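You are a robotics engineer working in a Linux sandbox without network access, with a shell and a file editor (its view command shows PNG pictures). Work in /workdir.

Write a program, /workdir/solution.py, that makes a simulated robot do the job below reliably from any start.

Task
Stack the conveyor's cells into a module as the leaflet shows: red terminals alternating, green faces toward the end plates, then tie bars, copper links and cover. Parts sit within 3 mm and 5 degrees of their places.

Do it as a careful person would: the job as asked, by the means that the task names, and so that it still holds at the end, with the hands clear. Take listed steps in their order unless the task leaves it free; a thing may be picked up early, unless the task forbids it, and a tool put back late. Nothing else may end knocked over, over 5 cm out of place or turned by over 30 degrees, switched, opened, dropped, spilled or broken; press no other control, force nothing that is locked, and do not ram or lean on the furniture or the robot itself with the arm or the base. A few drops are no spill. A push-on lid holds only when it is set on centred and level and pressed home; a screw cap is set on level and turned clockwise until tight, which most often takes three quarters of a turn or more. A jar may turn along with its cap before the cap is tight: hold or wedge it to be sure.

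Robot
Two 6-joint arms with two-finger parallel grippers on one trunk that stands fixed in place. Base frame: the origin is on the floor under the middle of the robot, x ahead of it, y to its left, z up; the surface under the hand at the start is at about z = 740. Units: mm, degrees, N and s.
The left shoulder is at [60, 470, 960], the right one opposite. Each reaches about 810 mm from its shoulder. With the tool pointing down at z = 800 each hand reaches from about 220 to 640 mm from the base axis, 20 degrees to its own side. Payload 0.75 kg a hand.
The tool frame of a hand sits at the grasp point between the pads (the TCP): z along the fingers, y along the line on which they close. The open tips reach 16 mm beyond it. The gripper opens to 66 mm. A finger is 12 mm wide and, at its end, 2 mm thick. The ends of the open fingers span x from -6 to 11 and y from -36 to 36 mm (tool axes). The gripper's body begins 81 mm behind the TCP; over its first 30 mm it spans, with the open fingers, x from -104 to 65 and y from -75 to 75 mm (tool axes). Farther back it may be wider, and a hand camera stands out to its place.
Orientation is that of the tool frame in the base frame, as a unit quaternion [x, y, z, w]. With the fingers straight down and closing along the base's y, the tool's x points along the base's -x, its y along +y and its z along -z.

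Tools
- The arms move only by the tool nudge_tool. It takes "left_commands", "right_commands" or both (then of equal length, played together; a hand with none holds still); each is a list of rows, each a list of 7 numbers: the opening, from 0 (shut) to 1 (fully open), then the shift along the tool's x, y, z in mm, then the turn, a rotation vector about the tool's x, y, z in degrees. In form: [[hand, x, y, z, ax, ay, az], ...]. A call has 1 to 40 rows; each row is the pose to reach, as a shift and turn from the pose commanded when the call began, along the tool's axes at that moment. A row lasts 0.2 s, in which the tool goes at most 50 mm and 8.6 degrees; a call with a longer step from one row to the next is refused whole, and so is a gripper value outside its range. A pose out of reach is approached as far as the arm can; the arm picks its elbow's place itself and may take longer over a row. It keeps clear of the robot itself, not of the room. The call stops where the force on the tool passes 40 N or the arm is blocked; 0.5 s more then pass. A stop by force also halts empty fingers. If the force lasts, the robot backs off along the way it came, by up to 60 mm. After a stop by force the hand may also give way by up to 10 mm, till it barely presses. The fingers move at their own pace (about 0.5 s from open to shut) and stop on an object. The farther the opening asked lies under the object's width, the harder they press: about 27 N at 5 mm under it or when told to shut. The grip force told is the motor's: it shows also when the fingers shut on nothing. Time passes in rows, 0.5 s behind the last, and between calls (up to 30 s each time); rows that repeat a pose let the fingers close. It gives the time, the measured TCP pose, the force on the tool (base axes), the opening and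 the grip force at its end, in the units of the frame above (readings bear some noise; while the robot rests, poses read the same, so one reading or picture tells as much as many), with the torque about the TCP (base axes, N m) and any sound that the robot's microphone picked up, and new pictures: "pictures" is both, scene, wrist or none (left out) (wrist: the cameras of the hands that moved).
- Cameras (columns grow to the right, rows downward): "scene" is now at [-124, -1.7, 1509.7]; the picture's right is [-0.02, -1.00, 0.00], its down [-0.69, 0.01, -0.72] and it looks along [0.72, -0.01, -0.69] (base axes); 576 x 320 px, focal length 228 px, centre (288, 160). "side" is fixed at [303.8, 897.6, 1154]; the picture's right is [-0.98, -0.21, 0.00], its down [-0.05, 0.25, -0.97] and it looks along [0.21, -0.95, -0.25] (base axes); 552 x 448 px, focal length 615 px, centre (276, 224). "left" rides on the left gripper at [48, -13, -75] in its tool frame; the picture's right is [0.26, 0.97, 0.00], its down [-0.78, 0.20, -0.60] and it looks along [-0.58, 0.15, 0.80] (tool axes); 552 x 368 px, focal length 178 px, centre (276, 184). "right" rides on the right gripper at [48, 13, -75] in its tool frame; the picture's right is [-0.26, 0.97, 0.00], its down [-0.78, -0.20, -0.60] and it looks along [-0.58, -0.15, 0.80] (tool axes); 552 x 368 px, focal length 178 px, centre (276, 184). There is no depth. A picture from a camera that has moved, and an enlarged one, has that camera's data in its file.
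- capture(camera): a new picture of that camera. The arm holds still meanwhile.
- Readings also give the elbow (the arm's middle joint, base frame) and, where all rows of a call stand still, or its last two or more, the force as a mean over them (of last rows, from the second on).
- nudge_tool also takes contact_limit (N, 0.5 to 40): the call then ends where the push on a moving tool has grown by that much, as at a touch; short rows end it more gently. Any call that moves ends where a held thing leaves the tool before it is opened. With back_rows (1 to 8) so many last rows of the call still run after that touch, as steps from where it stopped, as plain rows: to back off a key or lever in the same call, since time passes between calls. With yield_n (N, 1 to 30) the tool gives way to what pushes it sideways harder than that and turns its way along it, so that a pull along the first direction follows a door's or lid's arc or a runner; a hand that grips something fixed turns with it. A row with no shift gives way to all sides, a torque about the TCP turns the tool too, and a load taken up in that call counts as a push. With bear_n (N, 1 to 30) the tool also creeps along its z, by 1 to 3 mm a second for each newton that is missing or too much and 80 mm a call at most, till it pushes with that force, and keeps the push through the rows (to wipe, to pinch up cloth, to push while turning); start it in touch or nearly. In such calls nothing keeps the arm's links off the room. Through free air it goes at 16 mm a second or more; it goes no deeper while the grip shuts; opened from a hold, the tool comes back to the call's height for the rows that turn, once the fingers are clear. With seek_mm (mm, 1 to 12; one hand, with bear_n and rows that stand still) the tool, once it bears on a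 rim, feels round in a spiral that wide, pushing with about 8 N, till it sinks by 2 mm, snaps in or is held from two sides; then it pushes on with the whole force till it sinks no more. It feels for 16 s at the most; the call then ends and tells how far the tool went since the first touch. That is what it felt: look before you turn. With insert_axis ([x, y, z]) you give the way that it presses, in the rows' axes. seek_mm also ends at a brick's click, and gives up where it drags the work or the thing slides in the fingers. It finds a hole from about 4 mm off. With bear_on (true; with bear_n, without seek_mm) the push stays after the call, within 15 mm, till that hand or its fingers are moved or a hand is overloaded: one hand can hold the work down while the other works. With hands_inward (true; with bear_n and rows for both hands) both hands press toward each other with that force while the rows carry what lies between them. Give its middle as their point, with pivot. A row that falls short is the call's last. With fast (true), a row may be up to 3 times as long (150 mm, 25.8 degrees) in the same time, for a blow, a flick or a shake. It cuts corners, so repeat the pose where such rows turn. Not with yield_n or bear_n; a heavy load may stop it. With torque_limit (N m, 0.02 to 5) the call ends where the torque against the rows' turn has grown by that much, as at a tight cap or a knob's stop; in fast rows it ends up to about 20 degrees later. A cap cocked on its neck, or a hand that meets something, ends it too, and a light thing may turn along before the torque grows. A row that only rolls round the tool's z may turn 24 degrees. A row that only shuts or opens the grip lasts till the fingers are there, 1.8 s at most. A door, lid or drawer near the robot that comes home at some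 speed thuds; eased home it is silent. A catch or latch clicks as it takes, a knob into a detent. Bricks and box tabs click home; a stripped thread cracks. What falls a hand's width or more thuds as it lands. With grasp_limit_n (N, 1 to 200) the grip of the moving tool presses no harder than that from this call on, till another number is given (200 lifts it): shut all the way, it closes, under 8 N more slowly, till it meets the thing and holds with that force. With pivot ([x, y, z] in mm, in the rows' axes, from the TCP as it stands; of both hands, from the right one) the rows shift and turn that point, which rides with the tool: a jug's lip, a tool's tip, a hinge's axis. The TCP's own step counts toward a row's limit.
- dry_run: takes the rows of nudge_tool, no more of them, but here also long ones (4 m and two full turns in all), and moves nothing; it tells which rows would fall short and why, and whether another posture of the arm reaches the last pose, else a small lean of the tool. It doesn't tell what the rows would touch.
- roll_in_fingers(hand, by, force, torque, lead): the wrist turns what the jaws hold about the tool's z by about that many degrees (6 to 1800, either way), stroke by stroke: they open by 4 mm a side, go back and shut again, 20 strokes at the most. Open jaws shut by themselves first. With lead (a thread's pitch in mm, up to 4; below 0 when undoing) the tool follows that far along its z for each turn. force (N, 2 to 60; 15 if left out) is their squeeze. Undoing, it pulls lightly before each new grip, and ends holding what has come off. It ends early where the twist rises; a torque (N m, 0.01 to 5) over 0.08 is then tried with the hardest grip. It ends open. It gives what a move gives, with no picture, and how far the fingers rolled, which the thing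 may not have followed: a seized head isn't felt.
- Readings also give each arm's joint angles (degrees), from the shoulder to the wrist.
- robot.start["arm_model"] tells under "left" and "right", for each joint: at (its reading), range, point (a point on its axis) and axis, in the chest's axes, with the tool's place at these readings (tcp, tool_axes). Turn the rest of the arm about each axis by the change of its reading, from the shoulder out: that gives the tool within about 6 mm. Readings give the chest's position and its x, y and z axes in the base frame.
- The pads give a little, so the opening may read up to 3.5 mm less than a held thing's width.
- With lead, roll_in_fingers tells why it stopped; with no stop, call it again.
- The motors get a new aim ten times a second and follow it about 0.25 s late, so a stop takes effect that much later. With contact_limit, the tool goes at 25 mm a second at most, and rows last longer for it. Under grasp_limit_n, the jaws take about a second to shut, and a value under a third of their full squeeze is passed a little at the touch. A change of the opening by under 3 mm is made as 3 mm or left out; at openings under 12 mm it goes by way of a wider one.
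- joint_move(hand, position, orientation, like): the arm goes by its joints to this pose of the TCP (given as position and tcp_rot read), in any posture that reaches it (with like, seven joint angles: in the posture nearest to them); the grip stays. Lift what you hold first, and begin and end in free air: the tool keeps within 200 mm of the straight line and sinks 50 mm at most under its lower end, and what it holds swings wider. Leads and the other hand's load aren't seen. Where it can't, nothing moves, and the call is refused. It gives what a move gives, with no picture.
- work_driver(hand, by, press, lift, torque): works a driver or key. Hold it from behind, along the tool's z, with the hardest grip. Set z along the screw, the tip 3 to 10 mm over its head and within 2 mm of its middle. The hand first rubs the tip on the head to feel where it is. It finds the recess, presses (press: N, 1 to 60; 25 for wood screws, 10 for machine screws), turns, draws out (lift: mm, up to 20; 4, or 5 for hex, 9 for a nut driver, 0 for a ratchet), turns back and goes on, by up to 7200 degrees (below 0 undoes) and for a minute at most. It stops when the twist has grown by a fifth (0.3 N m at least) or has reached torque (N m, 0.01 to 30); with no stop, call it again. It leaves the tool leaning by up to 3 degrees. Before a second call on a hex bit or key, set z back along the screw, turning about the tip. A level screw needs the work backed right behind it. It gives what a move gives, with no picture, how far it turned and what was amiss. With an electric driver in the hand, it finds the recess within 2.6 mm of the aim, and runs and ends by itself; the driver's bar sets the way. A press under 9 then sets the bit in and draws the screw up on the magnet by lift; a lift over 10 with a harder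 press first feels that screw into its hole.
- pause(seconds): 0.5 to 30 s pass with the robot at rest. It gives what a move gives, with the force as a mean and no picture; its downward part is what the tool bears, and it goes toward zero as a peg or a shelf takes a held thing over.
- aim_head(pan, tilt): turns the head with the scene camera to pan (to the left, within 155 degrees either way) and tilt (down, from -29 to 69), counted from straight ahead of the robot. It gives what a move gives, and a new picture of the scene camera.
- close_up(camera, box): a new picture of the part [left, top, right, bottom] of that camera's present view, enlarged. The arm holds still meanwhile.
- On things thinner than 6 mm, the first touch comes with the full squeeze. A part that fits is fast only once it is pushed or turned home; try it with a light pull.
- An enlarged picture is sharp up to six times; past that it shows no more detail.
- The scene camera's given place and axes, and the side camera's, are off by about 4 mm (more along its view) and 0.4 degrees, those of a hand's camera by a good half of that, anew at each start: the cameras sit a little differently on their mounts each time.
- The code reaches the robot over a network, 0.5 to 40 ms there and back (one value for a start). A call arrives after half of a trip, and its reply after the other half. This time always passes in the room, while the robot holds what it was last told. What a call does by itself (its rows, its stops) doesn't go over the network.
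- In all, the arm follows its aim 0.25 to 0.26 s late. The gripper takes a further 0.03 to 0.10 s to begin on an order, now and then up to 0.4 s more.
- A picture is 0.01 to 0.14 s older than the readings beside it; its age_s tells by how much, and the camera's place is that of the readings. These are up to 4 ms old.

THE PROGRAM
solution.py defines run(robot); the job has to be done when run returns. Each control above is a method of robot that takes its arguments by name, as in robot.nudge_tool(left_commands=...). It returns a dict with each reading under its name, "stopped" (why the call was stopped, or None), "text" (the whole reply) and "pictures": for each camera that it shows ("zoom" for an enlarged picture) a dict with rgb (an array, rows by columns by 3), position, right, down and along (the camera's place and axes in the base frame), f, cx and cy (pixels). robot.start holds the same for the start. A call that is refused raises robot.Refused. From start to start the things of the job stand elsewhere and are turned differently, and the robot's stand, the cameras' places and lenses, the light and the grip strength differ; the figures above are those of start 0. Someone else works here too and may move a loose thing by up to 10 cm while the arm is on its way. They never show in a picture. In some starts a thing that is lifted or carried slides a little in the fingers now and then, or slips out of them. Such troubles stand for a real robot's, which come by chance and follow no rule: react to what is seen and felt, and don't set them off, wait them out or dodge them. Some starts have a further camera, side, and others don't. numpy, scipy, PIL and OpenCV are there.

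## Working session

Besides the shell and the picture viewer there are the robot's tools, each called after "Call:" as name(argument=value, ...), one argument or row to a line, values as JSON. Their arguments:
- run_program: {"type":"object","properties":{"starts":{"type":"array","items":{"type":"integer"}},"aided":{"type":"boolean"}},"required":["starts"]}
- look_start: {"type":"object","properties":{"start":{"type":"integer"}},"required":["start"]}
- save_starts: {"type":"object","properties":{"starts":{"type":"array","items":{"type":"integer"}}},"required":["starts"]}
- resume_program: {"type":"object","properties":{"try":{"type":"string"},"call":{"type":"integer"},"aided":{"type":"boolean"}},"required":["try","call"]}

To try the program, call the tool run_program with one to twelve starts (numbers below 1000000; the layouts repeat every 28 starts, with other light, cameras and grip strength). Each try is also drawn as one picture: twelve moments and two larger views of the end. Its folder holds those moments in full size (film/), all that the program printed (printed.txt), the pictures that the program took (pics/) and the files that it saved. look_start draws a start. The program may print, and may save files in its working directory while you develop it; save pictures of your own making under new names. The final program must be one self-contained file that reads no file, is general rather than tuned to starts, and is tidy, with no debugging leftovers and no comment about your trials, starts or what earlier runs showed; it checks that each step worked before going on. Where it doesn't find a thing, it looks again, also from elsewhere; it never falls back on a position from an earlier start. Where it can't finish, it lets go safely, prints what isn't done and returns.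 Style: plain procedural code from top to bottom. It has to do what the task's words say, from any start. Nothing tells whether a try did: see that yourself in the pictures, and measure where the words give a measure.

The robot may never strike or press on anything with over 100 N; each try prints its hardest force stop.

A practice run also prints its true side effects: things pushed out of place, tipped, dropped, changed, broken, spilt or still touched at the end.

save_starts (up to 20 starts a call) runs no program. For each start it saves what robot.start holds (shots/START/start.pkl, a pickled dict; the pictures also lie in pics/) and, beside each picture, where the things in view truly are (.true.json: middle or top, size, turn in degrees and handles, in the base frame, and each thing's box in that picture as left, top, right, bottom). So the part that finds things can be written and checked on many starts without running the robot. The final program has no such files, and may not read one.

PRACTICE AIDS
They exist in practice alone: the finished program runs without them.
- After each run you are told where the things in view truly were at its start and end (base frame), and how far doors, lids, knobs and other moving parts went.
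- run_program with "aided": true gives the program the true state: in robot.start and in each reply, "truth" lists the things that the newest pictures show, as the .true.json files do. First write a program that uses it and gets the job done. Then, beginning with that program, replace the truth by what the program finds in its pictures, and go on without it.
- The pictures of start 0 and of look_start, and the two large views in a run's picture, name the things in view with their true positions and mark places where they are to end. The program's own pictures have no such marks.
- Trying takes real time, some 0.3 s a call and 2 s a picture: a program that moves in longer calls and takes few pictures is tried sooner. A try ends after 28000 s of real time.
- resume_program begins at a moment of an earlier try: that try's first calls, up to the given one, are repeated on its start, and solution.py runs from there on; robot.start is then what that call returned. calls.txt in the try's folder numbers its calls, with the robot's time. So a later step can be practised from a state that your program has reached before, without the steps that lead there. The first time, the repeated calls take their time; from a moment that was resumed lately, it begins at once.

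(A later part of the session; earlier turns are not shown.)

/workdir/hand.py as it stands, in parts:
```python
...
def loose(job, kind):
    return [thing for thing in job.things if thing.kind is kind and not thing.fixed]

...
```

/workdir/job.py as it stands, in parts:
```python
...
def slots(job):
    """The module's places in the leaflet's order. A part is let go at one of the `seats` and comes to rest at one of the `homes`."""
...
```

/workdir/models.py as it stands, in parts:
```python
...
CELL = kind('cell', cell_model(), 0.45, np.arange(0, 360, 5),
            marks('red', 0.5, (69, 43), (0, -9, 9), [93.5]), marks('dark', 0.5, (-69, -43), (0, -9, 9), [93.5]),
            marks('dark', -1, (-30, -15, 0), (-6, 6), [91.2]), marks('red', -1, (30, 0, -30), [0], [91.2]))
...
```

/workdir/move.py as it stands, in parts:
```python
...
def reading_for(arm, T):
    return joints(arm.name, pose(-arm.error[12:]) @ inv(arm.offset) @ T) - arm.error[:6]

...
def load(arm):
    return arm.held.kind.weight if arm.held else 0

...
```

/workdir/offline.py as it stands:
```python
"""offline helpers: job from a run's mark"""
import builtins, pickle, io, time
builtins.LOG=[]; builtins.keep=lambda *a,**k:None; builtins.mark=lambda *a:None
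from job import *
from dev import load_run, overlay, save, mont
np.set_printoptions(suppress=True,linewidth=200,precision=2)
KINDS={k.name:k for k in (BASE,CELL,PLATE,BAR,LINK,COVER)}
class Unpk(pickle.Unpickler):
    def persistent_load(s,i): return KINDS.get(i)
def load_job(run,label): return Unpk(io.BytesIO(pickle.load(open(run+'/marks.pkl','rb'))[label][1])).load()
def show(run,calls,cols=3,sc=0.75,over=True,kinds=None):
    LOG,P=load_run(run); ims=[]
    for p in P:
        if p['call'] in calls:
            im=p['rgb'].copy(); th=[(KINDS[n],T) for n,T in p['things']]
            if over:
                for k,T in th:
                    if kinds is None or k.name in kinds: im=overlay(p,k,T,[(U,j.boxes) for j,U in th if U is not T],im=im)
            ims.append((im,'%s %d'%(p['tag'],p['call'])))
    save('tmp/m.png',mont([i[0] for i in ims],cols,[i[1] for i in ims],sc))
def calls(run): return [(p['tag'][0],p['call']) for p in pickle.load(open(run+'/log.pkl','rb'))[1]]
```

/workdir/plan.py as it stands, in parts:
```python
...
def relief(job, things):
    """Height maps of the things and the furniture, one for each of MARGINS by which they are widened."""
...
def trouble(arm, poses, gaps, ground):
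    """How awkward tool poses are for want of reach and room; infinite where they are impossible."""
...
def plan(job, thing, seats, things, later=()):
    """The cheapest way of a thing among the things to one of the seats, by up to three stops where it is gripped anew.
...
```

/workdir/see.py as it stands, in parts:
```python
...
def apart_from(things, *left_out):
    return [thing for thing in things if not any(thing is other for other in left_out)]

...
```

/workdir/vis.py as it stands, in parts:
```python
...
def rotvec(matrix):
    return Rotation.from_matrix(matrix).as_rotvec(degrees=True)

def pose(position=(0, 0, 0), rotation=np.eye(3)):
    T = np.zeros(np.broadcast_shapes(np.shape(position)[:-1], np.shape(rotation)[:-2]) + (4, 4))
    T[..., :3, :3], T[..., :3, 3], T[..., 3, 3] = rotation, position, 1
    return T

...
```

View /workdir/tmp/m.png

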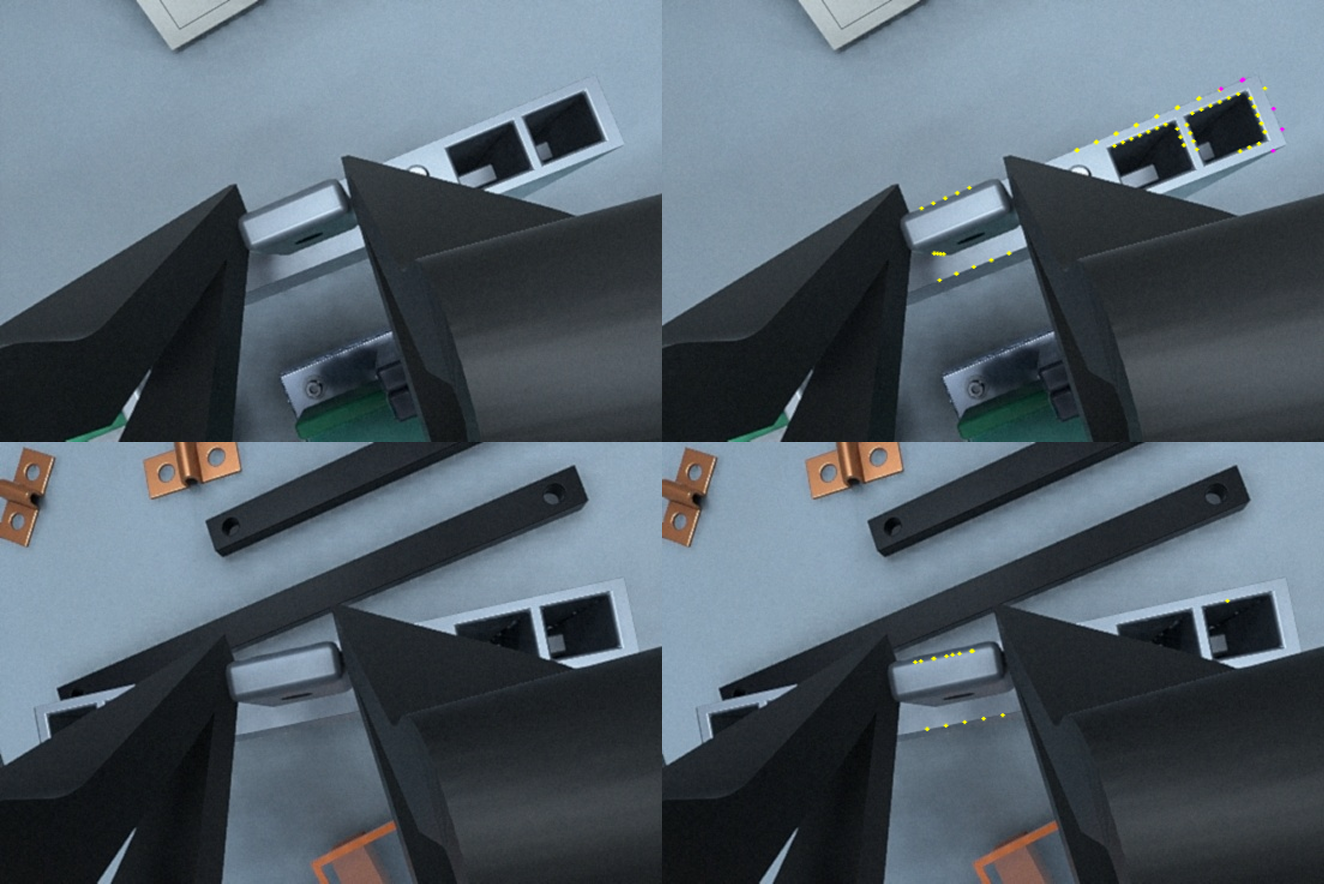

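```bash
cd /workdir && awk '/^== s9/{f=1} f' runs/027_start11/out.txt | head -62 | cut -c1-180; echo; awk '/^== s6/{f=1} f' runs/027_start12/out.txt | grep -v '^    other' | cut -c1-180 | head -75
```

```text
== s9 call 507 t 923 wall 1350 cpu 42 {'joint_move': 7, 'aim_head': 2, 'close_up': 104, 'nudge_tool': 1194}
PLAN r c4 L8 q4>43 end plate [ 272.83 -659.96  740.  ]
  travel right 25.0 [[48.0, 33.0, 101.0], [48.0, 33.0, 101.0], [-2.0, 124.0, 66.0], [-2.0, 124.0, 66.0]] 
  sight 0.44 [-0.28 -7.47  0.75 -0.35  0.56  1.44]
LOST end plate [ 272.83 -659.96  740.  ]
carry: the end plate is no longer there
FAILED
  travel right 151.0 [[-3.0, 124.0, 65.0], [-3.0, 124.0, 65.0], [-11.0, 98.0, 94.0], [-11.0, 98.0, 94.0]] 
FOUND end plate [ 284.93 -660.68  740.  ] 0.86 [12.1  -0.72  0.    0.    0.   -0.38]
PLAN r c4 L8 q-0>43 end plate [ 284.93 -660.68  740.  ]
  travel right 25.0 [[-12.0, 99.0, 94.0], [-12.0, 99.0, 94.0], [-7.0, 129.0, 56.0], [-7.0, 129.0, 56.0]] 
  sight 0.96 [ 1.87 -0.51 -1.35 -0.04  0.12 -0.01]
  hunt 0 [ 0.6  -1.47  1.16  0.03 -0.26  0.05]
  hunt 2 [-0.66 -0.48  0.48  0.02 -0.24  0.11]
  gap 7.8 32.2 [ 0.67  0.54 -0.39  0.09 -0.01 -0.  ]
  held 0.96 [ 0.15 -0.02  0.   -0.02  0.12  0.07] [0.49 0.45 0.28 0.31 0.3  0.09] 0 7.8
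  travel right 22.0 [[-4.0, 131.0, 50.0], [-14.0, 116.0, 75.0], [42.0, 35.0, 97.0], [44.0, 47.0, 86.0]] 
  module 0.86 [-0.42 -0.22  0.29 -0.22  0.22  0.12] [0.26 0.18 0.12 0.08 0.12 0.06]
  held 0.97 [ 0.13 -0.3  -0.14  0.17  0.16  0.17] [0.45 0.49 0.29 0.3  0.31 0.09] 0 7.8
  hunt 8 [-3.09 -0.39  0.36  1.98 -1.49  0.03]
  module 0.83 [-0.29  0.18 -0.03  0.08  0.09 -0.04] [0.24 0.18 0.12 0.08 0.1  0.05]
  held 0.96 [ 3.27 -0.09  0.28 -0.    1.85  0.3 ] [0.46 0.49 0.3  0.3  0.32 0.08] 10 7.8
  hunt 10 [-0.32  0.34 -0.1   2.27 -1.55  0.04]
  before [ 0.75  0.15  2.19 -2.13  1.41 -0.04] [  45.99   46.82   43.09   -2.67   90.03 -134.93]
  sink 9.1 6.2
  module 0.86 [ 0.77 -0.3   0.01 -0.16 -0.17  0.03] [0.25 0.17 0.11 0.08 0.11 0.05]
  held 0.94 [ 8.51  0.5  -1.01  0.01  4.36  0.07] [2.1  0.51 0.99 0.3  1.32 0.19] 27 7.8
  entered [ 1.22  1.79 -1.95 -2.67 -1.39  0.51] -0.16093430434582245
  hunt 8 [-0.96  0.15  0.86  0.88 -1.44 -0.  ]
  module 0.86 [-0.26  0.26 -0.27  0.17  0.01 -0.05] [0.27 0.17 0.12 0.08 0.12 0.05]
  held 0.96 [ 4.55 -0.47  1.59 -0.    2.77  0.26] [0.83 0.49 0.48 0.3  0.52 0.11] 12 7.8
  hunt 10 [-0.98  0.17 -1.2   1.15 -0.82  0.09]
  before [ 1.61  0.49  3.21 -1.    0.68 -0.09] [  44.76   48.21   40.36    0.47   92.73 -135.91]
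  sink 10.2 7.7
  module 0.87 [-0.17 -0.38  0.36 -0.07  0.08  0.03] [0.26 0.17 0.12 0.08 0.11 0.05]
  held 0.88 [ 8.99 -0.07 -0.39  0.03  4.79 -0.44] [2.23 0.51 0.92 0.3  1.37 0.24] 18 7.8
  entered [ 0.96  0.21 -2.29 -1.41  1.41  1.18] -0.45146983645329186
  hunt 8 [-0.73 -0.1   2.68  1.84 -1.77  0.02]
  module 0.87 [-0.22  0.41 -0.48  0.08 -0.04 -0.09] [0.26 0.17 0.12 0.08 0.11 0.05]
  held 0.88 [ 9.41 -0.07 -0.31  0.02  5.01 -0.45] [2.3  0.5  0.96 0.3  1.41 0.24] 18 7.8
  hunt 10 [-2.25  1.16 -1.97  2.03 -1.6   0.06]
  before [ 3.06 -0.3   4.05 -1.89  1.45 -0.06] [  44.78   50.76   35.88    0.32   95.8  -134.85]
  sink 11.0 9.2
  module 0.87 [-0.17 -0.1   0.16 -0.01  0.07  0.01] [0.25 0.17 0.11 0.08 0.11 0.05]
  held 0.86 [10.92  0.34 -1.5   0.02  5.7  -0.67] [2.5  0.5  1.07 0.3  1.53 0.26] 31 7.8
  entered [10.78 -0.4  -5.27 -2.39 -3.51 -0.74] -0.7063466344588036
  hunt 8 [-0.15 -0.39 -1.8   0.27 -1.07 -0.01]
  module 0.87 [ 0.14 -0.03  0.24 -0.04  0.04  0.05] [0.28 0.17 0.13 0.08 0.12 0.05]
  held 0.9 [ 4.64 -0.23  0.17  0.03  2.69  0.06] [1.93 0.5  0.71 0.3  1.18 0.25] 3 7.8
  hunt 10 [ 0.72  0.74 -1.04  0.74 -1.14 -0.12]
  before [-0.09 -0.15  3.05 -0.6   1.    0.12] [  43.25   53.85   30.16    4.78  101.14 -136.27]
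  sink 10.0 3.2
  module 0.88 [ 0.06  0.48 -0.18  0.04  0.01  0.05] [0.27 0.16 0.12 0.08 0.11 0.06]
  held 0.9 [ 5.36 -0.26  0.29  0.03  3.1   0.08] [1.94 0.49 0.72 0.3  1.19 0.24] 4 7.8
  entered [ 0.12 -0.61  0.01 -0.86  1.31 -0.01] 1.7008281412204056
  hunt 8 [-2.44 -0.21  4.56  1.22 -0.65  0.06]
  module 0.9 [-0.    0.01 -0.05  0.04  0.03 -0.04] [0.29 0.16 0.12 0.08 0.12 0.06]
  held 0.74 [10.6  -0.05 -1.81  0.01  5.97 -2.09] [2.93 0.52 0.92 0.3  1.75 0.4 ] 17 7.8
  hunt 10 [-0.09 -0.33 -1.37  1.   -0.65  0.02]
  before [ 0.76  1.01  3.38 -0.86  0.51 -0.01] [  43.54   54.27   29.45    4.45  101.28 -133.02]
  sink 10.4 9.8
  module 0.9 [-0.19 -0.48 -0.08 -0.03  0.05  0.06] [0.29 0.16 0.13 0.08 0.12 0.06]

== s6 call 331 t 540 wall 823 cpu 32 {'joint_move': 6, 'aim_head': 2, 'close_up': 78, 'nudge_tool': 702}
PLAN l c17 L37a5 q46H>53H(-50,473,50) cell [600.14 185.24 790.  ]
  travel right 95.0 [[48.0, 33.0, 114.0], [48.0, 33.0, 114.0], [-12.0, 99.0, 93.0], [-12.0, 99.0, 93.0]] 
  travel left 27.0 [[-12.0, 99.0, 92.0], [-12.0, 99.0, 92.0], [41.0, 60.0, 67.0], [41.0, 60.0, 67.0]] 
  sight 0.73 [-0.26 -0.6  -0.41  0.18  0.24 -0.47]
  hunt 2 [-0.71  0.04  3.15 -0.07  0.28  0.04]
  hunt 2 [-0.56 -0.24  0.19 -0.79  0.38 -0.54]
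  gap 27.0 33.1 [ 0.02  0.4  -0.02 -0.59  0.84  0.15]
  held 0.91 [-0.42  0.27  1.78 -0.21  0.24  0.13] [0.55 0.21 0.13 0.18 0.34 0.09] 5 26.4
  travel left 33.0 [[46.0, 55.0, 68.0], [46.0, 32.0, 86.0], [46.0, 32.0, 122.0], [51.0, 45.0, 109.0]] 
   >> 343 nudge_tool stopped in row 37 (left hand): the held thing left the tool; the commanded pose is now the measured one
STOP [459.09 175.3  911.07] [ 45.45  51.08  44.07 -23.72 109.29 -45.97] 0.0
carry: the part has slipped out of the fingers
FAILED
LOST cell [459.96 181.61 816.81]
  travel left 122.0 [[46.0, 31.0, 117.0], [46.0, 31.0, 117.0], [-12.0, 99.0, 92.0], [-12.0, 99.0, 92.0]] 
FOUND cell [457.31 179.59 790.  ] 0.67 [ -2.65  -2.02 -26.81   0.83   0.46   0.98]
PLAN l c9 L8 q28>40H(-123,307,50) cell [457.31 179.59 790.  ]
  travel left 31.0 [[-12.0, 99.0, 91.0], [-12.0, 99.0, 91.0], [25.0, 80.0, 71.0], [25.0, 80.0, 71.0]] 
  sight 0.91 [-0.74 -0.02 -0.16 -0.    0.37 -0.4 ]
  hunt 0 [ 0.57 -0.35  1.56 -0.19 -0.3   0.02]
  hunt 1 [-0.13 -1.04 -0.84 -0.27 -0.05  0.18]
  gap 26.2 33.2 [ 0.76  0.37  1.15  0.07  0.27 -0.17]
   >> 357 nudge_tool stopped in row 7 (left hand): the held thing left the tool; the commanded pose is now the measured one
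STOP [458.65 180.83 914.76] [ 33.05  25.9   81.62   8.49  67.02 122.78] 0.0
carry: the part has slipped out of the fingers
FAILED
LOST cell [459.98 177.66 821.04]
  travel left 139.0 [[21.0, 69.0, 82.0], [21.0, 69.0, 82.0], [-12.0, 99.0, 92.0], [-12.0, 99.0, 92.0]] 
FOUND cell [454.87 181.94 790.  ] 0.77 [ -5.11   4.28 -31.04   0.42   0.82   1.23]
PLAN l c9 L0 q31>46H(-123,307,50) cell [454.87 181.94 790.  ]
  travel left 34.0 [[-12.0, 99.0, 91.0], [-12.0, 99.0, 91.0], [28.0, 75.0, 77.0], [28.0, 75.0, 77.0]] 
  sight 0.92 [ 0.15  0.46 -0.31  0.25 -0.2  -0.56]
  hunt 1 [-0.02 -0.67  0.55  0.14  0.18  0.05]
  hunt 1 [ 0.08 -0.13  0.36 -0.01  0.02  0.06]
  gap 26.2 33.1 [-0.17  0.23 -0.26  0.02 -0.01 -0.06]
  held 0.82 [-0.48  0.46  0.1  -0.12  0.08 -0.15] [0.46 0.43 0.23 0.25 0.29 0.1 ] 1 26.2
  travel left 23.0 [[29.0, 78.0, 72.0], [28.0, 76.0, 76.0], [45.0, 46.0, 89.0], [45.0, 50.0, 84.0]] 
  held 0.89 [-0.26  0.08  0.1   0.04  0.21  0.04] [0.46 0.39 0.2  0.22 0.29 0.09] 1 26.2
  hunt 0 [-1.02 -2.32 -0.58 -0.26 -0.14 -0.17]
  sink 7.6 4.0
  set [0.77 3.5  0.58 0.82 0.55 0.18]
PLAN r c6 L15 q43H>52Ht11/48 cell [384.96  21.43 790.  ]
  travel left 38.0 [[45.0, 43.0, 91.0], [45.0, 43.0, 91.0], [-12.0, 99.0, 92.0], [-12.0, 99.0, 92.0]] 
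  travel right 29.0 [[-12.0, 99.0, 92.0], [-12.0, 99.0, 92.0], [40.0, 55.0, 73.0], [40.0, 55.0, 73.0]] 
  sight 0.91 [-1.17 -1.49 -0.42  0.1  -0.11  0.28]
  hunt 3 [0.74 0.71 3.25 0.05 0.93 0.35]
  hunt 10 [ 0.8   1.12  5.69 -0.18  1.31  0.57]
LOST cell [383.79  19.94 789.58]
carry: something is in the way of the fingers
FAILED
  travel right 93.0 [[38.0, 60.0, 69.0], [38.0, 60.0, 69.0], [-12.0, 99.0, 93.0], [-12.0, 99.0, 93.0]] 
FOUND cell [386.32  20.07 790.  ] 0.8 [ 2.54  0.13  0.42  0.    0.   -0.04]
PLAN r c8 L15 q43H>52Ht11/48 cell [386.32  20.07 790.  ]
  travel right 29.0 [[-12.0, 98.0, 93.0], [-12.0, 98.0, 93.0], [40.0, 55.0, 73.0], [40.0, 55.0, 73.0]] 
  sight 0.9 [-2.13 -0.31 -0.37  0.04 -0.19  0.08]
  hunt 3 [ 0.29  0.18  1.96 -0.35  0.88  0.21]
  hunt 10 [ 1.89  2.09  5.48 -0.53  0.55  0.26]
LOST cell [384.19  19.76 789.63]
carry: something is in the way of the fingers
FAILED
  travel right 96.0 [[38.0, 61.0, 69.0], [38.0, 61.0, 69.0], [-12.0, 99.0, 93.0], [-12.0, 99.0, 93.0]] 
FOUND cell [386.32  20.07 790.  ] 0.8 [ 2.13  0.31  0.37  0.    0.   -0.07]
PLAN r c8 L15 q43H>52Ht11/48 cell [386.32  20.07 790.  ]
  travel right 34.0 [[-12.0, 99.0, 92.0], [-12.0, 99.0, 92.0], [40.0, 55.0, 73.0], [40.0, 55.0, 73.0]] 
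  sight 0.89 [-1.67 -1.54 -0.84 -0.11 -0.26 -0.07]
  hunt 6 [0.47 2.08 6.86 0.46 0.99 0.41]
  hunt 10 [ 1.58  0.89  1.72 -1.44 -0.47 -0.11]
  gap 26.4 33.0 [-1.82 -1.23 -1.24  0.4   1.52 -0.01]
  held 0.87 [-0.83  0.2   0.34 -0.15 -0.17  0.1 ] [0.46 0.25 0.12 0.14 0.29 0.06] 1 26.4
  travel right 39.0 [[42.0, 58.0, 69.0], [42.0, 42.0, 85.0], [46.0, 32.0, 115.0], [51.0, 44.0, 102.0]] 
  module 0.91 [-0.14  0.19  0.01 -0.42 -0.05 -0.1 ] [0.41 0.11 0.16 0.08 0.17 0.11]
  held 0.87 [-0.8  -0.09  0.28  0.02 -0.14  0.07] [0.29 0.46 0.16 0.29 0.16 0.06] 1 26.4
  hunt 8 [ 0.13  1.18  7.24 -0.75 -0.12  0.04]
  module 0.89 [ 0.28  0.13 -0.35  0.   -0.06  0.04] [0.39 0.11 0.14 0.07 0.16 0.12]
```

```bash
cd /workdir && cat > a12.py <<'E'
from offline import *
import sys
run=sys.argv[1]; name=sys.argv[2]; nth=int(sys.argv[3]); n=int(sys.argv[4])
LOG,P=pickle.load(open(run+'/log.pkl','rb'))
W={'cell':7.3,'end plate':4.7,None:0,'tie bar':1,'copper link':.1,'cover':1.5}
def torque(q,w):
    _, a, b, roll, bend, _ = np.radians(q).T
    elbow = 60 * np.cos(a) + 300 * np.sin(a)
    wrist = elbow + 300 * np.sin(a + b)
    tip = wrist + 205 * (np.cos(bend) * np.sin(a + b) + np.sin(bend) * np.cos(roll) * np.cos(a + b))
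    return (7.85 * elbow + 8.73 * wrist + (2.84 + w) * tip)/1000
starts=[i for i in range(1,len(LOG)) if LOG[i][7]==name and LOG[i-1][7]!=name]
i0=starts[nth]+int(sys.argv[5]) if len(sys.argv)>5 else starts[nth]
for l in LOG[i0:i0+n]:
    kind,arm,before,target,cmd,way,after,held,bias,force,learn=l
    print(kind[0],arm[0],'want',(target-before).round(1),'miss',(after-target).round(1),'q2 %.1f T %.2f b %.1f'%(after[1],torque(after,W[held]),bias[1]),np.round(force))
E
python3 a12.py runs/027_start11 'end plate' 2 26
```

```text
g r want [ 0.  -3.5 -1.9  0.8  5.4 -1.2] miss [ 0.1 -0.5 -0.2  0.3  0.4 -0.2] q2 -3.9 T 4.91 b -0.5 [-1.  0. -4.]
g r want [ 82.5  47.7 -84.5   2.6  36.  -13.1] miss [ 0.2  0.8  0.   0.2  0.  -0.1] q2 44.6 T 11.06 b -0.3 [-4. -5. -6.]
g r want [-1.1  0.6 -0.7 -0.1  1.5 -1.1] miss [-0.   0.5  0.2  0.1 -0.7  0.2] q2 45.7 T 11.10 b -0.6 [ 5.  4. -2.]
h r want [ 0.   0.  -0.9  0.   1.  -0.2] miss [-0.   0.1  0.6  0.2 -0.5 -0.1] q2 45.8 T 11.09 b -0.6 [-5. -5. -6.]
h r want [ 0.   0.  -0.8 -0.2  0.5  0. ] miss [-0.   0.  -0.3  0.1 -0.1 -0.2] q2 45.8 T 11.11 b -0.6 [-1. -1. -3.]
h r want [0.  0.  0.4 0.  0.  0.2] miss [ 0.   0.  -0.   0.   0.1 -0. ] q2 45.8 T 11.10 b -0.6 [-5. -5. -4.]
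h r want [0.  0.  0.  0.  0.  0.1] miss [-0.   0.  -0.1  0.   0.  -0.1] q2 45.9 T 11.10 b -0.6 [-4. -4. -4.]
h r want [0. 0. 0. 0. 0. 0.] miss [ 0.   0.1 -0.2 -0.1  0.4  0.2] q2 45.9 T 11.10 b -0.7 [-6. -6. -6.]
h r want [ 0.   0.  -0.3  0.   0.  -0.2] miss [-0.  -0.  -0.6 -0.1  0.2 -0.2] q2 45.9 T 11.12 b -0.7 [-2. -3. -4.]
h r want [0.  0.4 0.  0.  0.  0. ] miss [ 0.   0.3 -0.3 -0.1  0.1 -0.1] q2 46.6 T 11.15 b -0.7 [ 1.  1. -4.]
h r want [ 0.   0.   0.  -0.2  0.   0.2] miss [-0.   0.  -0.1 -0.1 -0.   0. ] q2 46.6 T 11.16 b -0.7 [ 0. -0. -4.]
h r want [0.  0.  0.  0.6 0.6 0. ] miss [ 0.   0.  -0.2  0.   0.2  0.1] q2 46.7 T 11.14 b -0.7 [-7. -6. -6.]
h r want [ 0.   0.   0.   0.   0.  -0.1] miss [-0.   0.  -0.1  0.   0.   0.1] q2 46.7 T 11.14 b -0.7 [-5. -4. -5.]
h r want [ 0.   0.   0.   0.   0.  -0.1] miss [-0.   0.1 -0.2  0.1  0.2 -0.3] q2 46.8 T 11.15 b -0.8 [-5. -6. -6.]
h r want [0.  0.  0.  0.  0.  0.3] miss [ 0.   0.  -0.  -0.1  0.1  0. ] q2 46.8 T 11.15 b -0.8 [-7. -6. -6.]
h r want [0.  0.  0.  0.  0.  0.1] miss [-0.   0.  -0.1  0.   0.  -0.1] q2 46.8 T 11.15 b -0.8 [-5. -5. -5.]
h r want [0.  0.  0.  0.  0.  0.1] miss [-0.   0.1 -0.1 -0.   0.  -0.1] q2 46.8 T 11.15 b -0.8 [-5. -5. -5.]
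h r want [0. 0. 0. 0. 0. 0.] miss [ 0.  0.  0.  0.  0. -0.] q2 46.8 T 11.15 b -0.8 [-4. -4. -4.]
h r want [0. 0. 0. 0. 0. 0.] miss [-0.  -0.   0.1 -0.  -0.   0.3] q2 46.8 T 11.15 b -0.8 [ 1.  3. -2.]
h r want [ 0.   0.   0.   0.   0.  -0.3] miss [-0.  -0.   0.   0.  -0.  -0.1] q2 46.8 T 11.15 b -0.8 [-2. -2. -4.]
h r want [0.  0.  0.  0.  0.  0.1] miss [ 0.   0.   0.   0.   0.  -0.1] q2 46.8 T 11.15 b -0.8 [-1. -1. -4.]
g r want [-1.6  0.2 -1.6  2.9  1.8 -1.2] miss [-0.2  0.2 -0.2  0.2  0.4 -0.1] q2 48.0 T 11.18 b -0.8 [-6. -6. -6.]
h r want [ 0.   0.   0.   0.  -0.6  0. ] miss [-0.  -0.1  0.1 -0.1 -0.3 -0.1] q2 48.0 T 11.21 b -0.8 [-5. -4. -4.]
h r want [0.  0.  0.2 0.  0.  0. ] miss [-0.   0.2 -0.3 -0.   0.4 -0. ] q2 48.2 T 11.21 b -0.8 [-2. -2. -4.]
h r want [0.  0.  0.  0.2 0.  0. ] miss [-0.1 -0.   0.1  0.  -0.1  0.1] q2 48.1 T 11.20 b -0.8 [-5. -4. -4.]
h r want [ 0.   0.   0.   0.   0.  -0.1] miss [-0.   0.  -0.  -0.   0.   0.1] q2 48.2 T 11.21 b -0.8 [-3. -3. -3.]
```

```bash
cd /workdir && cat > a13.py <<'E'
from offline import *
import sys
from a12b import torque, W
run=sys.argv[1]
LOG,P=pickle.load(open(run+'/log.pkl','rb'))
q=np.array(eval(sys.argv[2])); n=int(sys.argv[3])
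i0=next(i for i,l in enumerate(LOG) if np.abs(l[6][[1,2,4]]-q).max()<1.6 and l[1][0]==sys.argv[4] and i>=int(sys.argv[5]))
print(i0)
for l in LOG[i0:i0+n]:
    kind,arm,before,target,cmd,way,after,held,bias,force,learn=l
    print(kind[0],arm[0],'want',(target-before).round(1),'miss',(after-target).round(1),'q2 %.1f T %.2f b %.1f'%(after[1],torque(after,W[held]),bias[1]),np.round(force))
E
sed -n '5,11p' a12.py | sed '1i import numpy as np' > a12b.py; python3 a13.py runs/027_start12 '[40,55,73]' 17 r 200; python3 -c "
from offline import *
print([x for x in calls('runs/027_start12') if 380<x[1]<420])"
```

```text
249
g r want [117.3  51.8 -43.6   9.2 -19.3 205.2] miss [ 0.4 -0.1  1.4  0.2 -0.9  0. ] q2 39.9 T 8.20 b -0.6 [ 0.  2. -1.]
g r want [ 0.2  2.7  2.8  0.1 -5.9 -0.7] miss [ 0.2  0.2  0.8 -0.2 -0.5 -0. ] q2 42.7 T 8.32 b -0.5 [2. 3. 1.]
h r want [ 0.  -0.6  0.  -0.3 -0.4  0.3] miss [-0.   0.6  0.3 -0.  -0.4  0.2] q2 42.7 T 8.32 b -0.6 [ 3.  4. -0.]
h r want [ 0.  -0.8  0.   0.   0.  -0.2] miss [ 0.   0.6  0.3 -0.2 -0.3  0. ] q2 42.6 T 8.31 b -0.8 [4. 5. 0.]
h r want [ 0.  -0.8  0.   0.2  0.   0. ] miss [ 0.  -0.1  0.4  0.  -0.3 -0.1] q2 41.8 T 8.27 b -0.9 [3. 4. 0.]
h r want [ 0.   0.2  0.   0.  -0.3  0. ] miss [ 0.1 -0.2  0.8 -0.2 -0.5  0.2] q2 41.8 T 8.26 b -0.9 [2. 3. 0.]
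h r want [ 0.   0.  -0.4  0.1  0.   0. ] miss [ 0.  -0.   0.6 -0.  -0.5  0. ] q2 41.8 T 8.26 b -0.8 [3. 4. 1.]
h r want [ 0.   0.  -0.6  0.   0.4  0. ] miss [ 0.  -0.   0.8  0.  -0.4  0.1] q2 41.8 T 8.25 b -0.8 [3. 4. 1.]
h r want [ 0.   0.  -0.8  0.   0.4 -0.2] miss [ 0.  -0.   0.8 -0.  -0.4  0.2] q2 41.8 T 8.25 b -0.8 [2. 4. 1.]
h r want [ 0.   0.  -0.8 -0.2  0.4  0. ] miss [-0.  -0.   0.8  0.2 -0.4 -0. ] q2 41.7 T 8.25 b -0.8 [ 0. -0. -0.]
h r want [ 0.   0.  -0.8 -0.2  0.4  0. ] miss [ 0.2  0.   0.6 -0.3 -0.5  0.4] q2 41.7 T 8.25 b -0.8 [ 2.  2. -0.]
h r want [ 0.   0.  -0.7  0.   0.4 -0.2] miss [-0.  -0.   0.5  0.  -0.1 -0.1] q2 41.7 T 8.25 b -0.8 [3. 4. 1.]
h r want [ 0.   0.  -0.4  0.   0.   0. ] miss [ 0.  -0.1  1.4  0.1 -1.1 -0.1] q2 41.7 T 8.24 b -0.8 [3. 3. 0.]
h r want [-0.5  0.  -1.2  1.   1.  -0.9] miss [ 0.1  0.1  0.8 -0.1 -0.4 -0.3] q2 41.7 T 8.25 b -0.8 [3. 4. 0.]
h r want [ 0.   0.  -1.   0.   0.6  0.5] miss [ 0.  -0.1  1.2 -0.  -0.6 -0. ] q2 41.7 T 8.24 b -0.8 [0. 1. 0.]
g r want [-0.4 -3.6 -3.1 -0.4  6.7  0.8] miss [-0.1 -0.3  1.2  0.1 -0.6 -0.1] q2 37.7 T 8.05 b -0.8 [-2. -3. -2.]
g r want [-116.9  -49.3   38.1   -9.4   23.5 -204.6] miss [-0.1 -0.6  0.1  0.  -0.5 -0. ] q2 -12.2 T 3.38 b -0.8 [-2.  2. -2.]
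[('r', 382), ('s', 399), ('s', 400), ('s', 401), ('r', 403)]
```

```bash
cd /workdir && cat > a14.py <<'E'
from offline import *
import plan as PL
job=load_job('runs/027_start12','s7')
job.robot=SimpleNamespace(Refused=KeyboardInterrupt)
for a in job.arms: print(a.name,a.error.round(1),a.q,a.gap)
for t in loose(job,CELL): print(t.pose[:3,3],rotvec(t.pose[:3,:3]),t.green,t.failures)
thing=[t for t in loose(job,CELL) if not t.green][0]
ground=relief(job,apart_from(job.things,thing))
for arm in job.arms:
    ways=CELL.grasps
    reaches = thing.pose @ np.array([way.reach for way in ways])
    costs = trouble(arm, reaches, np.array([way.gap for way in ways]), ground)
    q=reading_for(arm,reaches)
    for w,c,qq in sorted(zip(ways,costs,q),key=lambda x:x[2][1]):
        if c<np.inf and w.cost<10: print(arm.name,'L%.0f'%np.degrees(np.arccos(-w.hold[2,2])),'%.1f %.1f'%(w.cost,c),qq.round())
print(plan(job,thing,job.slots[7].seats,job.things))
print(job.table, job.base.pose[:3,3])
E
python3 a14.py | cut -c1-200 | head -50; grep PLAN tmp/dry12.txt | cut -c1-100 | head -24
```

```text
left [ 0.8  0.7 -0.8 -2.1  0.7 -1.3  0.  -0.2  0.4  0.1 -0.2  0.   1.9  1.2  1.2] [-63.75 -12.39  99.4    1.88  91.37 -61.62] 44.2
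right [ 0.4  0.1 -0.2  0.4  0.2 -2.1 -0.2 -1.8  1.1 -0.2  0.  -0.   5.8 -3.4 -0.9] [  28.92   48.02   35.18   -1.96  109.3  -147.37] 31.3
[599.35  18.83 790.  ] [ 0.    0.   90.41] False []
[528.59 184.94 790.  ] [ 0.    0.   89.63] True []
left L52 7.1 1.9 [28. 61. 40. 54. 54. 94.]
left L60 5.1 2.4 [26. 64. 37. 64. 58. 91.]
right L60 9.6 0.6 [33. 59. 46. 62. 40. 91.]
right L52 8.6 0.7 [ 34.  60.  40.  46.  43. 107.]
right L60 6.6 0.9 [32. 62. 42. 60. 45. 98.]
right L60 5.6 1.5 [ 31.  64.  36.  59.  49. 105.]
namespace(cost=inf)
[[-193.   -567.25]
 [ 230.    220.28]] [ 506.7  -288.65  740.  ]
PLAN r c10 L30x q37>36(-112,-414,0) end plate [ 662.93 -397.63  740.  ]
PLAN r c4 L8 q17>30 end plate [ 394.65 -702.36  740.  ]
PLAN r c19 L37a20 q56H>59H(-11,-444,0) end plate [ 670.04 -150.4   740.  ]
PLAN r c8 L23 q38H>45Ht8/61 cell [381.35  17.96 790.  ]
PLAN r c11 L30 q46H>50H(7,36,24) cell [453.07  18.14 790.  ]
PLAN r c5 L15 q32>42Ht11/67 cell [ 513.07 -251.94  764.  ]
PLAN l c9 L8 q18>40H(-125,306,50) cell [381.86 183.2  790.  ]
PLAN r c6 L23 q38H>50Ht11/52 cell [381.35  17.96 789.51]
PLAN l c9 L0 q31>46H(-125,306,50) cell [452.82 183.58 790.  ]
PLAN r c6 L15 q42H>46Ht11/59 cell [381.35  17.96 789.51]
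PLAN l c17 L37a5 q46H>53H(-53,472,50) cell [596.54 184.3  790.  ]
PLAN l c9 L0 q31>46H(-125,306,50) cell [452.82 183.58 789.51]
PLAN r c6 L15 q42H>49Ht11/53 cell [381.35  17.96 789.51]
PLAN r c19 L52a5 q51H>59H(-124,472,50) cell [524.12  18.25 790.  ]
PLAN l c9 L8 q24>40H(-125,306,50) cell [381.86 183.2  789.51]
PLAN r c6 L15 q42H>53Ht11/46 cell [381.35  17.96 789.51]
PLAN r c9 L15x q24>31(-131,-474,0) copper link [ 353.09 -263.84  740.  ]
PLAN l c34 L60a11 q56H>64H(-173,66,0) cell [596.78  18.83 790.  ]
PLAN r c4 L8 q20>39Ht11/71 cell [ 332.96 -222.57  740.  ]
PLAN l c11 L0 q44H>46H(-125,306,50) cell [524.23 183.87 790.  ]
PLAN r c7 L8 q48H>55Ht11/42 cell [381.35  17.96 789.51]
PLAN r c4 L8 q40>36 end plate [ 494.76 -732.01  740.  ]
PLAN r c4 L8 q31>37 tie bar [ 439.49 -622.72  740.  ]
PLAN r c4 L8 q45>28 tie bar [ 560.44 -590.25  740.  ]
```

```bash
cd /workdir && grep -h FOUND runs/02[3-7]_start*/out.txt | awk '{ $1=""; print }' | sed -E 's/\[[^]]*\]//g' | sort | uniq -c | awk '{printf "%s; ", $0}' | sed -E 's/ +/ /g'; echo; for r in runs/026_start* runs/027_start* runs/024_start*; do echo $r; awk '/^PLAN/{x=($0 ~ /x.*end plate/); if(x) print "  ",$2,$3,$4,$5} x&&/held|  set/{print "     ",$0}' $r/out.txt | cut -c1-120 | head -8; done 2>/dev/null | head -70
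```

```text
 1 cell 0.67 ; 1 cell 0.74 ; 1 cell 0.76 ; 1 cell 0.77 ; 2 cell 0.8 ; 1 cell 0.83 ; 1 cell 0.84 ; 1 copper link 0.69 ; 15 copper link 0.95 ; 1 copper link 0.97 ; 1 end plate 0.32 ; 1 end plate 0.33 ; 1 end plate 0.35 ; 1 end plate 0.36 ; 1 end plate 0.38 ; 2 end plate 0.39 ; 2 end plate 0.4 ; 3 end plate 0.41 ; 2 end plate 0.42 ; 1 end plate 0.43 ; 2 end plate 0.44 ; 9 end plate 0.46 ; 2 end plate 0.47 ; 1 end plate 0.53 ; 1 end plate 0.86 ; 1 end plate 0.87 ; 
runs/026_start15
runs/026_start6
   r c16 L52xa10 q49H>52H(128,-183,0)
        held 0.7 [-0.   -0.77 -0.28 -0.39  0.15  0.44] [0.66 2.33 1.39 1.17 0.4  1.07] 1 22.6
        held 0.68 [-0.49 -1.31 -0.33 -0.76 -0.08  0.88] [2.08 1.4  1.36 0.75 1.05 1.03] 1 22.6
        set [ 1.24  0.4  -0.26 -0.21 -0.1  -0.13]
runs/026_start8
   r c10 L37x q41>38(110,-227,0)
        held 0.92 [ 1.05 -0.03  0.25 -0.33 -0.29  0.49] [0.47 1.49 1.24 0.85 0.31 0.19] 4 21.8
        held 0.91 [ 0.61 -0.25 -0.04  0.28 -0.27  0.8 ] [1.25 0.44 1.18 0.26 0.81 0.18] 3 21.8
        set [-2.03 -1.27  0.97 -0.46  0.4   0.06]
   r c17 L60x q58H>61H(110,-227,0)
        held 0.94 [-0.14  0.92  0.37 -0.83  0.35 -0.17] [0.51 1.85 1.11 0.94 0.33 0.76] 1 21.8
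        held 0.92 [-1.52  1.03  2.09 -0.84  0.29 -0.39] [1.76 0.54 0.97 0.36 0.9  0.85] 5 21.8
        set [-0.34 -1.2   0.53 -0.16  0.34 -0.36]
runs/026_start9
   r c11 L45x q38>22(-90,-468,0)
        held 0.95 [ 1.64 -1.29 -0.7   0.62  0.36  0.25] [0.4  2.34 1.25 1.18 0.26 0.8 ] 1 21.8
        held 0.94 [ 1.51 -1.16 -1.13  0.31  0.42  0.55] [2.04 1.24 1.22 0.64 1.02 0.86] 1 21.8
        set [-2.36  2.38  1.84  0.58  0.54  0.31]
   r c10 L37x q40>19(-90,-468,0)
        held 0.99 [ 0.35 -0.08 -0.35 -0.14 -0.12  0.25] [0.31 2.58 1.43 1.17 0.22 0.3 ] 0 21.8
        held 0.84 [ 3.18 -0.64  4.38 -0.07  2.66  0.68] [2.24 1.34 1.75 0.61 1.01 0.31] 34 21.8
        set [ 0.18  1.23  0.39  0.78  0.15 -0.2 ]
runs/027_start11
   r c29 L52xa10 q46H>32(-177,-471,0)
        held 0.84 [16.1   8.67 31.89  0.   17.13 -7.17] [1.49 1.57 2.02 0.9  0.54 0.37] 660 22.4
        held 0.99 [-12.13  -8.1   -0.1   -0.25  -4.32   6.56] [0.85 3.57 2.15 1.32 0.47 0.98] 39 21.8
        set [ -6.98   5.85 -11.2    1.47   2.13  -0.24]
   r c15 L0x q44>1(-177,-471,0)
runs/027_start12
   r c10 L37x q34>9(-112,-418,0)
        held 0.86 [ 0.73  0.6   2.85 -0.02  1.33 -0.22] [0.61 0.73 1.16 0.34 0.3  0.14] 7 21.8
        held 0.9 [ 0.74  0.43  2.24  0.01  1.18 -0.31] [0.72 0.81 1.28 0.33 0.37 0.16] 5 21.8
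        set [-0.8   2.    0.58  0.38  0.41  0.66]
runs/027_start4
   r c14 L52x q50H>54H(147,-251,0)
        held 0.97 [ 0.25 -0.25  0.12 -0.05 -0.01  0.25] [0.43 1.29 1.03 0.64 0.29 0.55] 0 21.8
        held 0.93 [ 0.47 -0.24 -0.03 -0.01  0.06  0.23] [1.29 1.02 1.16 0.57 0.66 0.63] 0 21.8
        set [-0.78  1.01  0.88  0.24 -0.05 -0.32]
   l c18 L60xa10 q50H>55H(-173,-41,0)
        held 0.96 [-2.41  0.5  -3.48  0.05 -2.74 -0.42] [0.63 1.45 0.91 0.7  0.37 0.54] 28 21.8
        held 0.99 [-0.46 -0.03  0.53  0.23 -0.07 -0.09] [0.32 1.33 0.81 0.68 0.25 0.42] 0 21.8
        set [-2.57 -3.06 14.34 -0.43  0.19 -0.46]
runs/027_start5
   r c11 L45x q40>31(-173,23,0)
        held 0.97 [ 1.64 -1.41  0.56  0.16  0.83  0.81] [1.09 0.71 1.22 0.34 0.63 0.24] 1 21.7
        held 0.98 [ 2.54 -0.78  2.4  -0.01  2.13  0.7 ] [1.15 1.03 1.49 0.41 0.68 0.25] 7 21.7
        set [-4.36 -2.27  1.02 -0.3   1.19  0.38]
   r c14 L37xa10 q50H>55(28,-397,0)
        held 0.94 [-2.2   5.88  2.01  2.37 -1.08 -9.31] [0.83 1.4  1.04 0.84 0.48 0.16] 56 22.4
        held 0.98 [ 12.27 -12.06  15.74  -1.19  12.72   9.55] [1.06 3.02 2.01 1.1  0.51 0.33] 335 21.7
        set [-1.78  0.06  2.02 -0.14  0.27  0.38]
runs/024_start0
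   r c13 L37x q50H>53H(147,-476,0)
        held 0.89 [ 2.3   1.63  3.   -0.62  2.22 -0.06] [0.66 1.22 1.18 0.82 0.39 0.18] 16 21.7
        held 0.93 [ 2.02  0.61  2.96 -0.46  1.64  0.26] [1.09 0.7  1.31 0.49 0.71 0.16] 14 21.7
        set [-2.27  1.28  0.14  0.17  0.51 -0.12]
   r c14 L45x q49H>55H(147,-476,0)
        held 0.96 [ 1.06  0.35  0.23  0.07  0.73 -0.22] [0.33 2.31 1.3  1.15 0.21 0.36] 2 21.7
        held 0.96 [ 4.19  0.01  6.36 -0.33  3.78  0.36] [2.2  1.44 1.57 0.69 0.99 0.41] 50 21.6
        set [-0.52  0.49  2.76 -0.33  0.29  0.53]
runs/024_start3
   r c12 L45x q45H>49(128,-197,0)
        held 0.94 [ 0.05 -1.11 -0.69  0.41  0.39  0.49] [0.37 1.27 1.21 0.77 0.17 0.19] 2 21.8
        held 0.88 [-0.43 -0.63 -0.49  0.25  0.25  0.36] [1.27 0.44 1.15 0.27 0.74 0.2 ] 2 21.8
        set [-1.05  0.57 -0.34  0.14  0.35 -0.03]
runs/024_start4
   r c13 L45x q51H>54(67,-489,0)
        held 0.96 [ 0.83  0.1  -0.56 -0.19  0.34 -0.12] [0.35 1.93 1.21 1.   0.23 0.34] 1 21.8
```

```bash
cd /workdir && python3 -c "
from offline import *
c=calls('runs/027_start11'); print([x for x in c if 520<x[1]<680])
for s in (4,5,11,12):
    L=open('runs/027_start%d/out.txt'%s).read().splitlines()
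    n=0;out=[]
    for l in L:
        if l.startswith('==') : 
            if n: out.append(n)
            n=0
        n+=l.startswith('  entered')
    print(s,out)
"
```

```text
[('r', 522), ('r', 524), ('r', 534), ('r', 546), ('r', 556), ('r', 568), ('r', 578), ('r', 590), ('r', 600), ('r', 612), ('r', 622), ('r', 634), ('s', 648), ('s', 649), ('s', 650), ('r', 652), ('r', 654), ('r', 656), ('l', 659), ('r', 662), ('r', 664), ('s', 666), ('s', 667), ('s', 668), ('r', 670), ('r', 672), ('r', 674), ('r', 676), ('l', 679)]
4 [5, 1, 1, 1, 1, 1, 1, 1, 1]
5 [1, 2, 1, 1, 1, 1, 1, 1, 1]
11 [1, 1, 1, 1, 1, 1, 1, 1, 1, 5]
12 [3, 1, 1, 1, 1, 1, 1]
```

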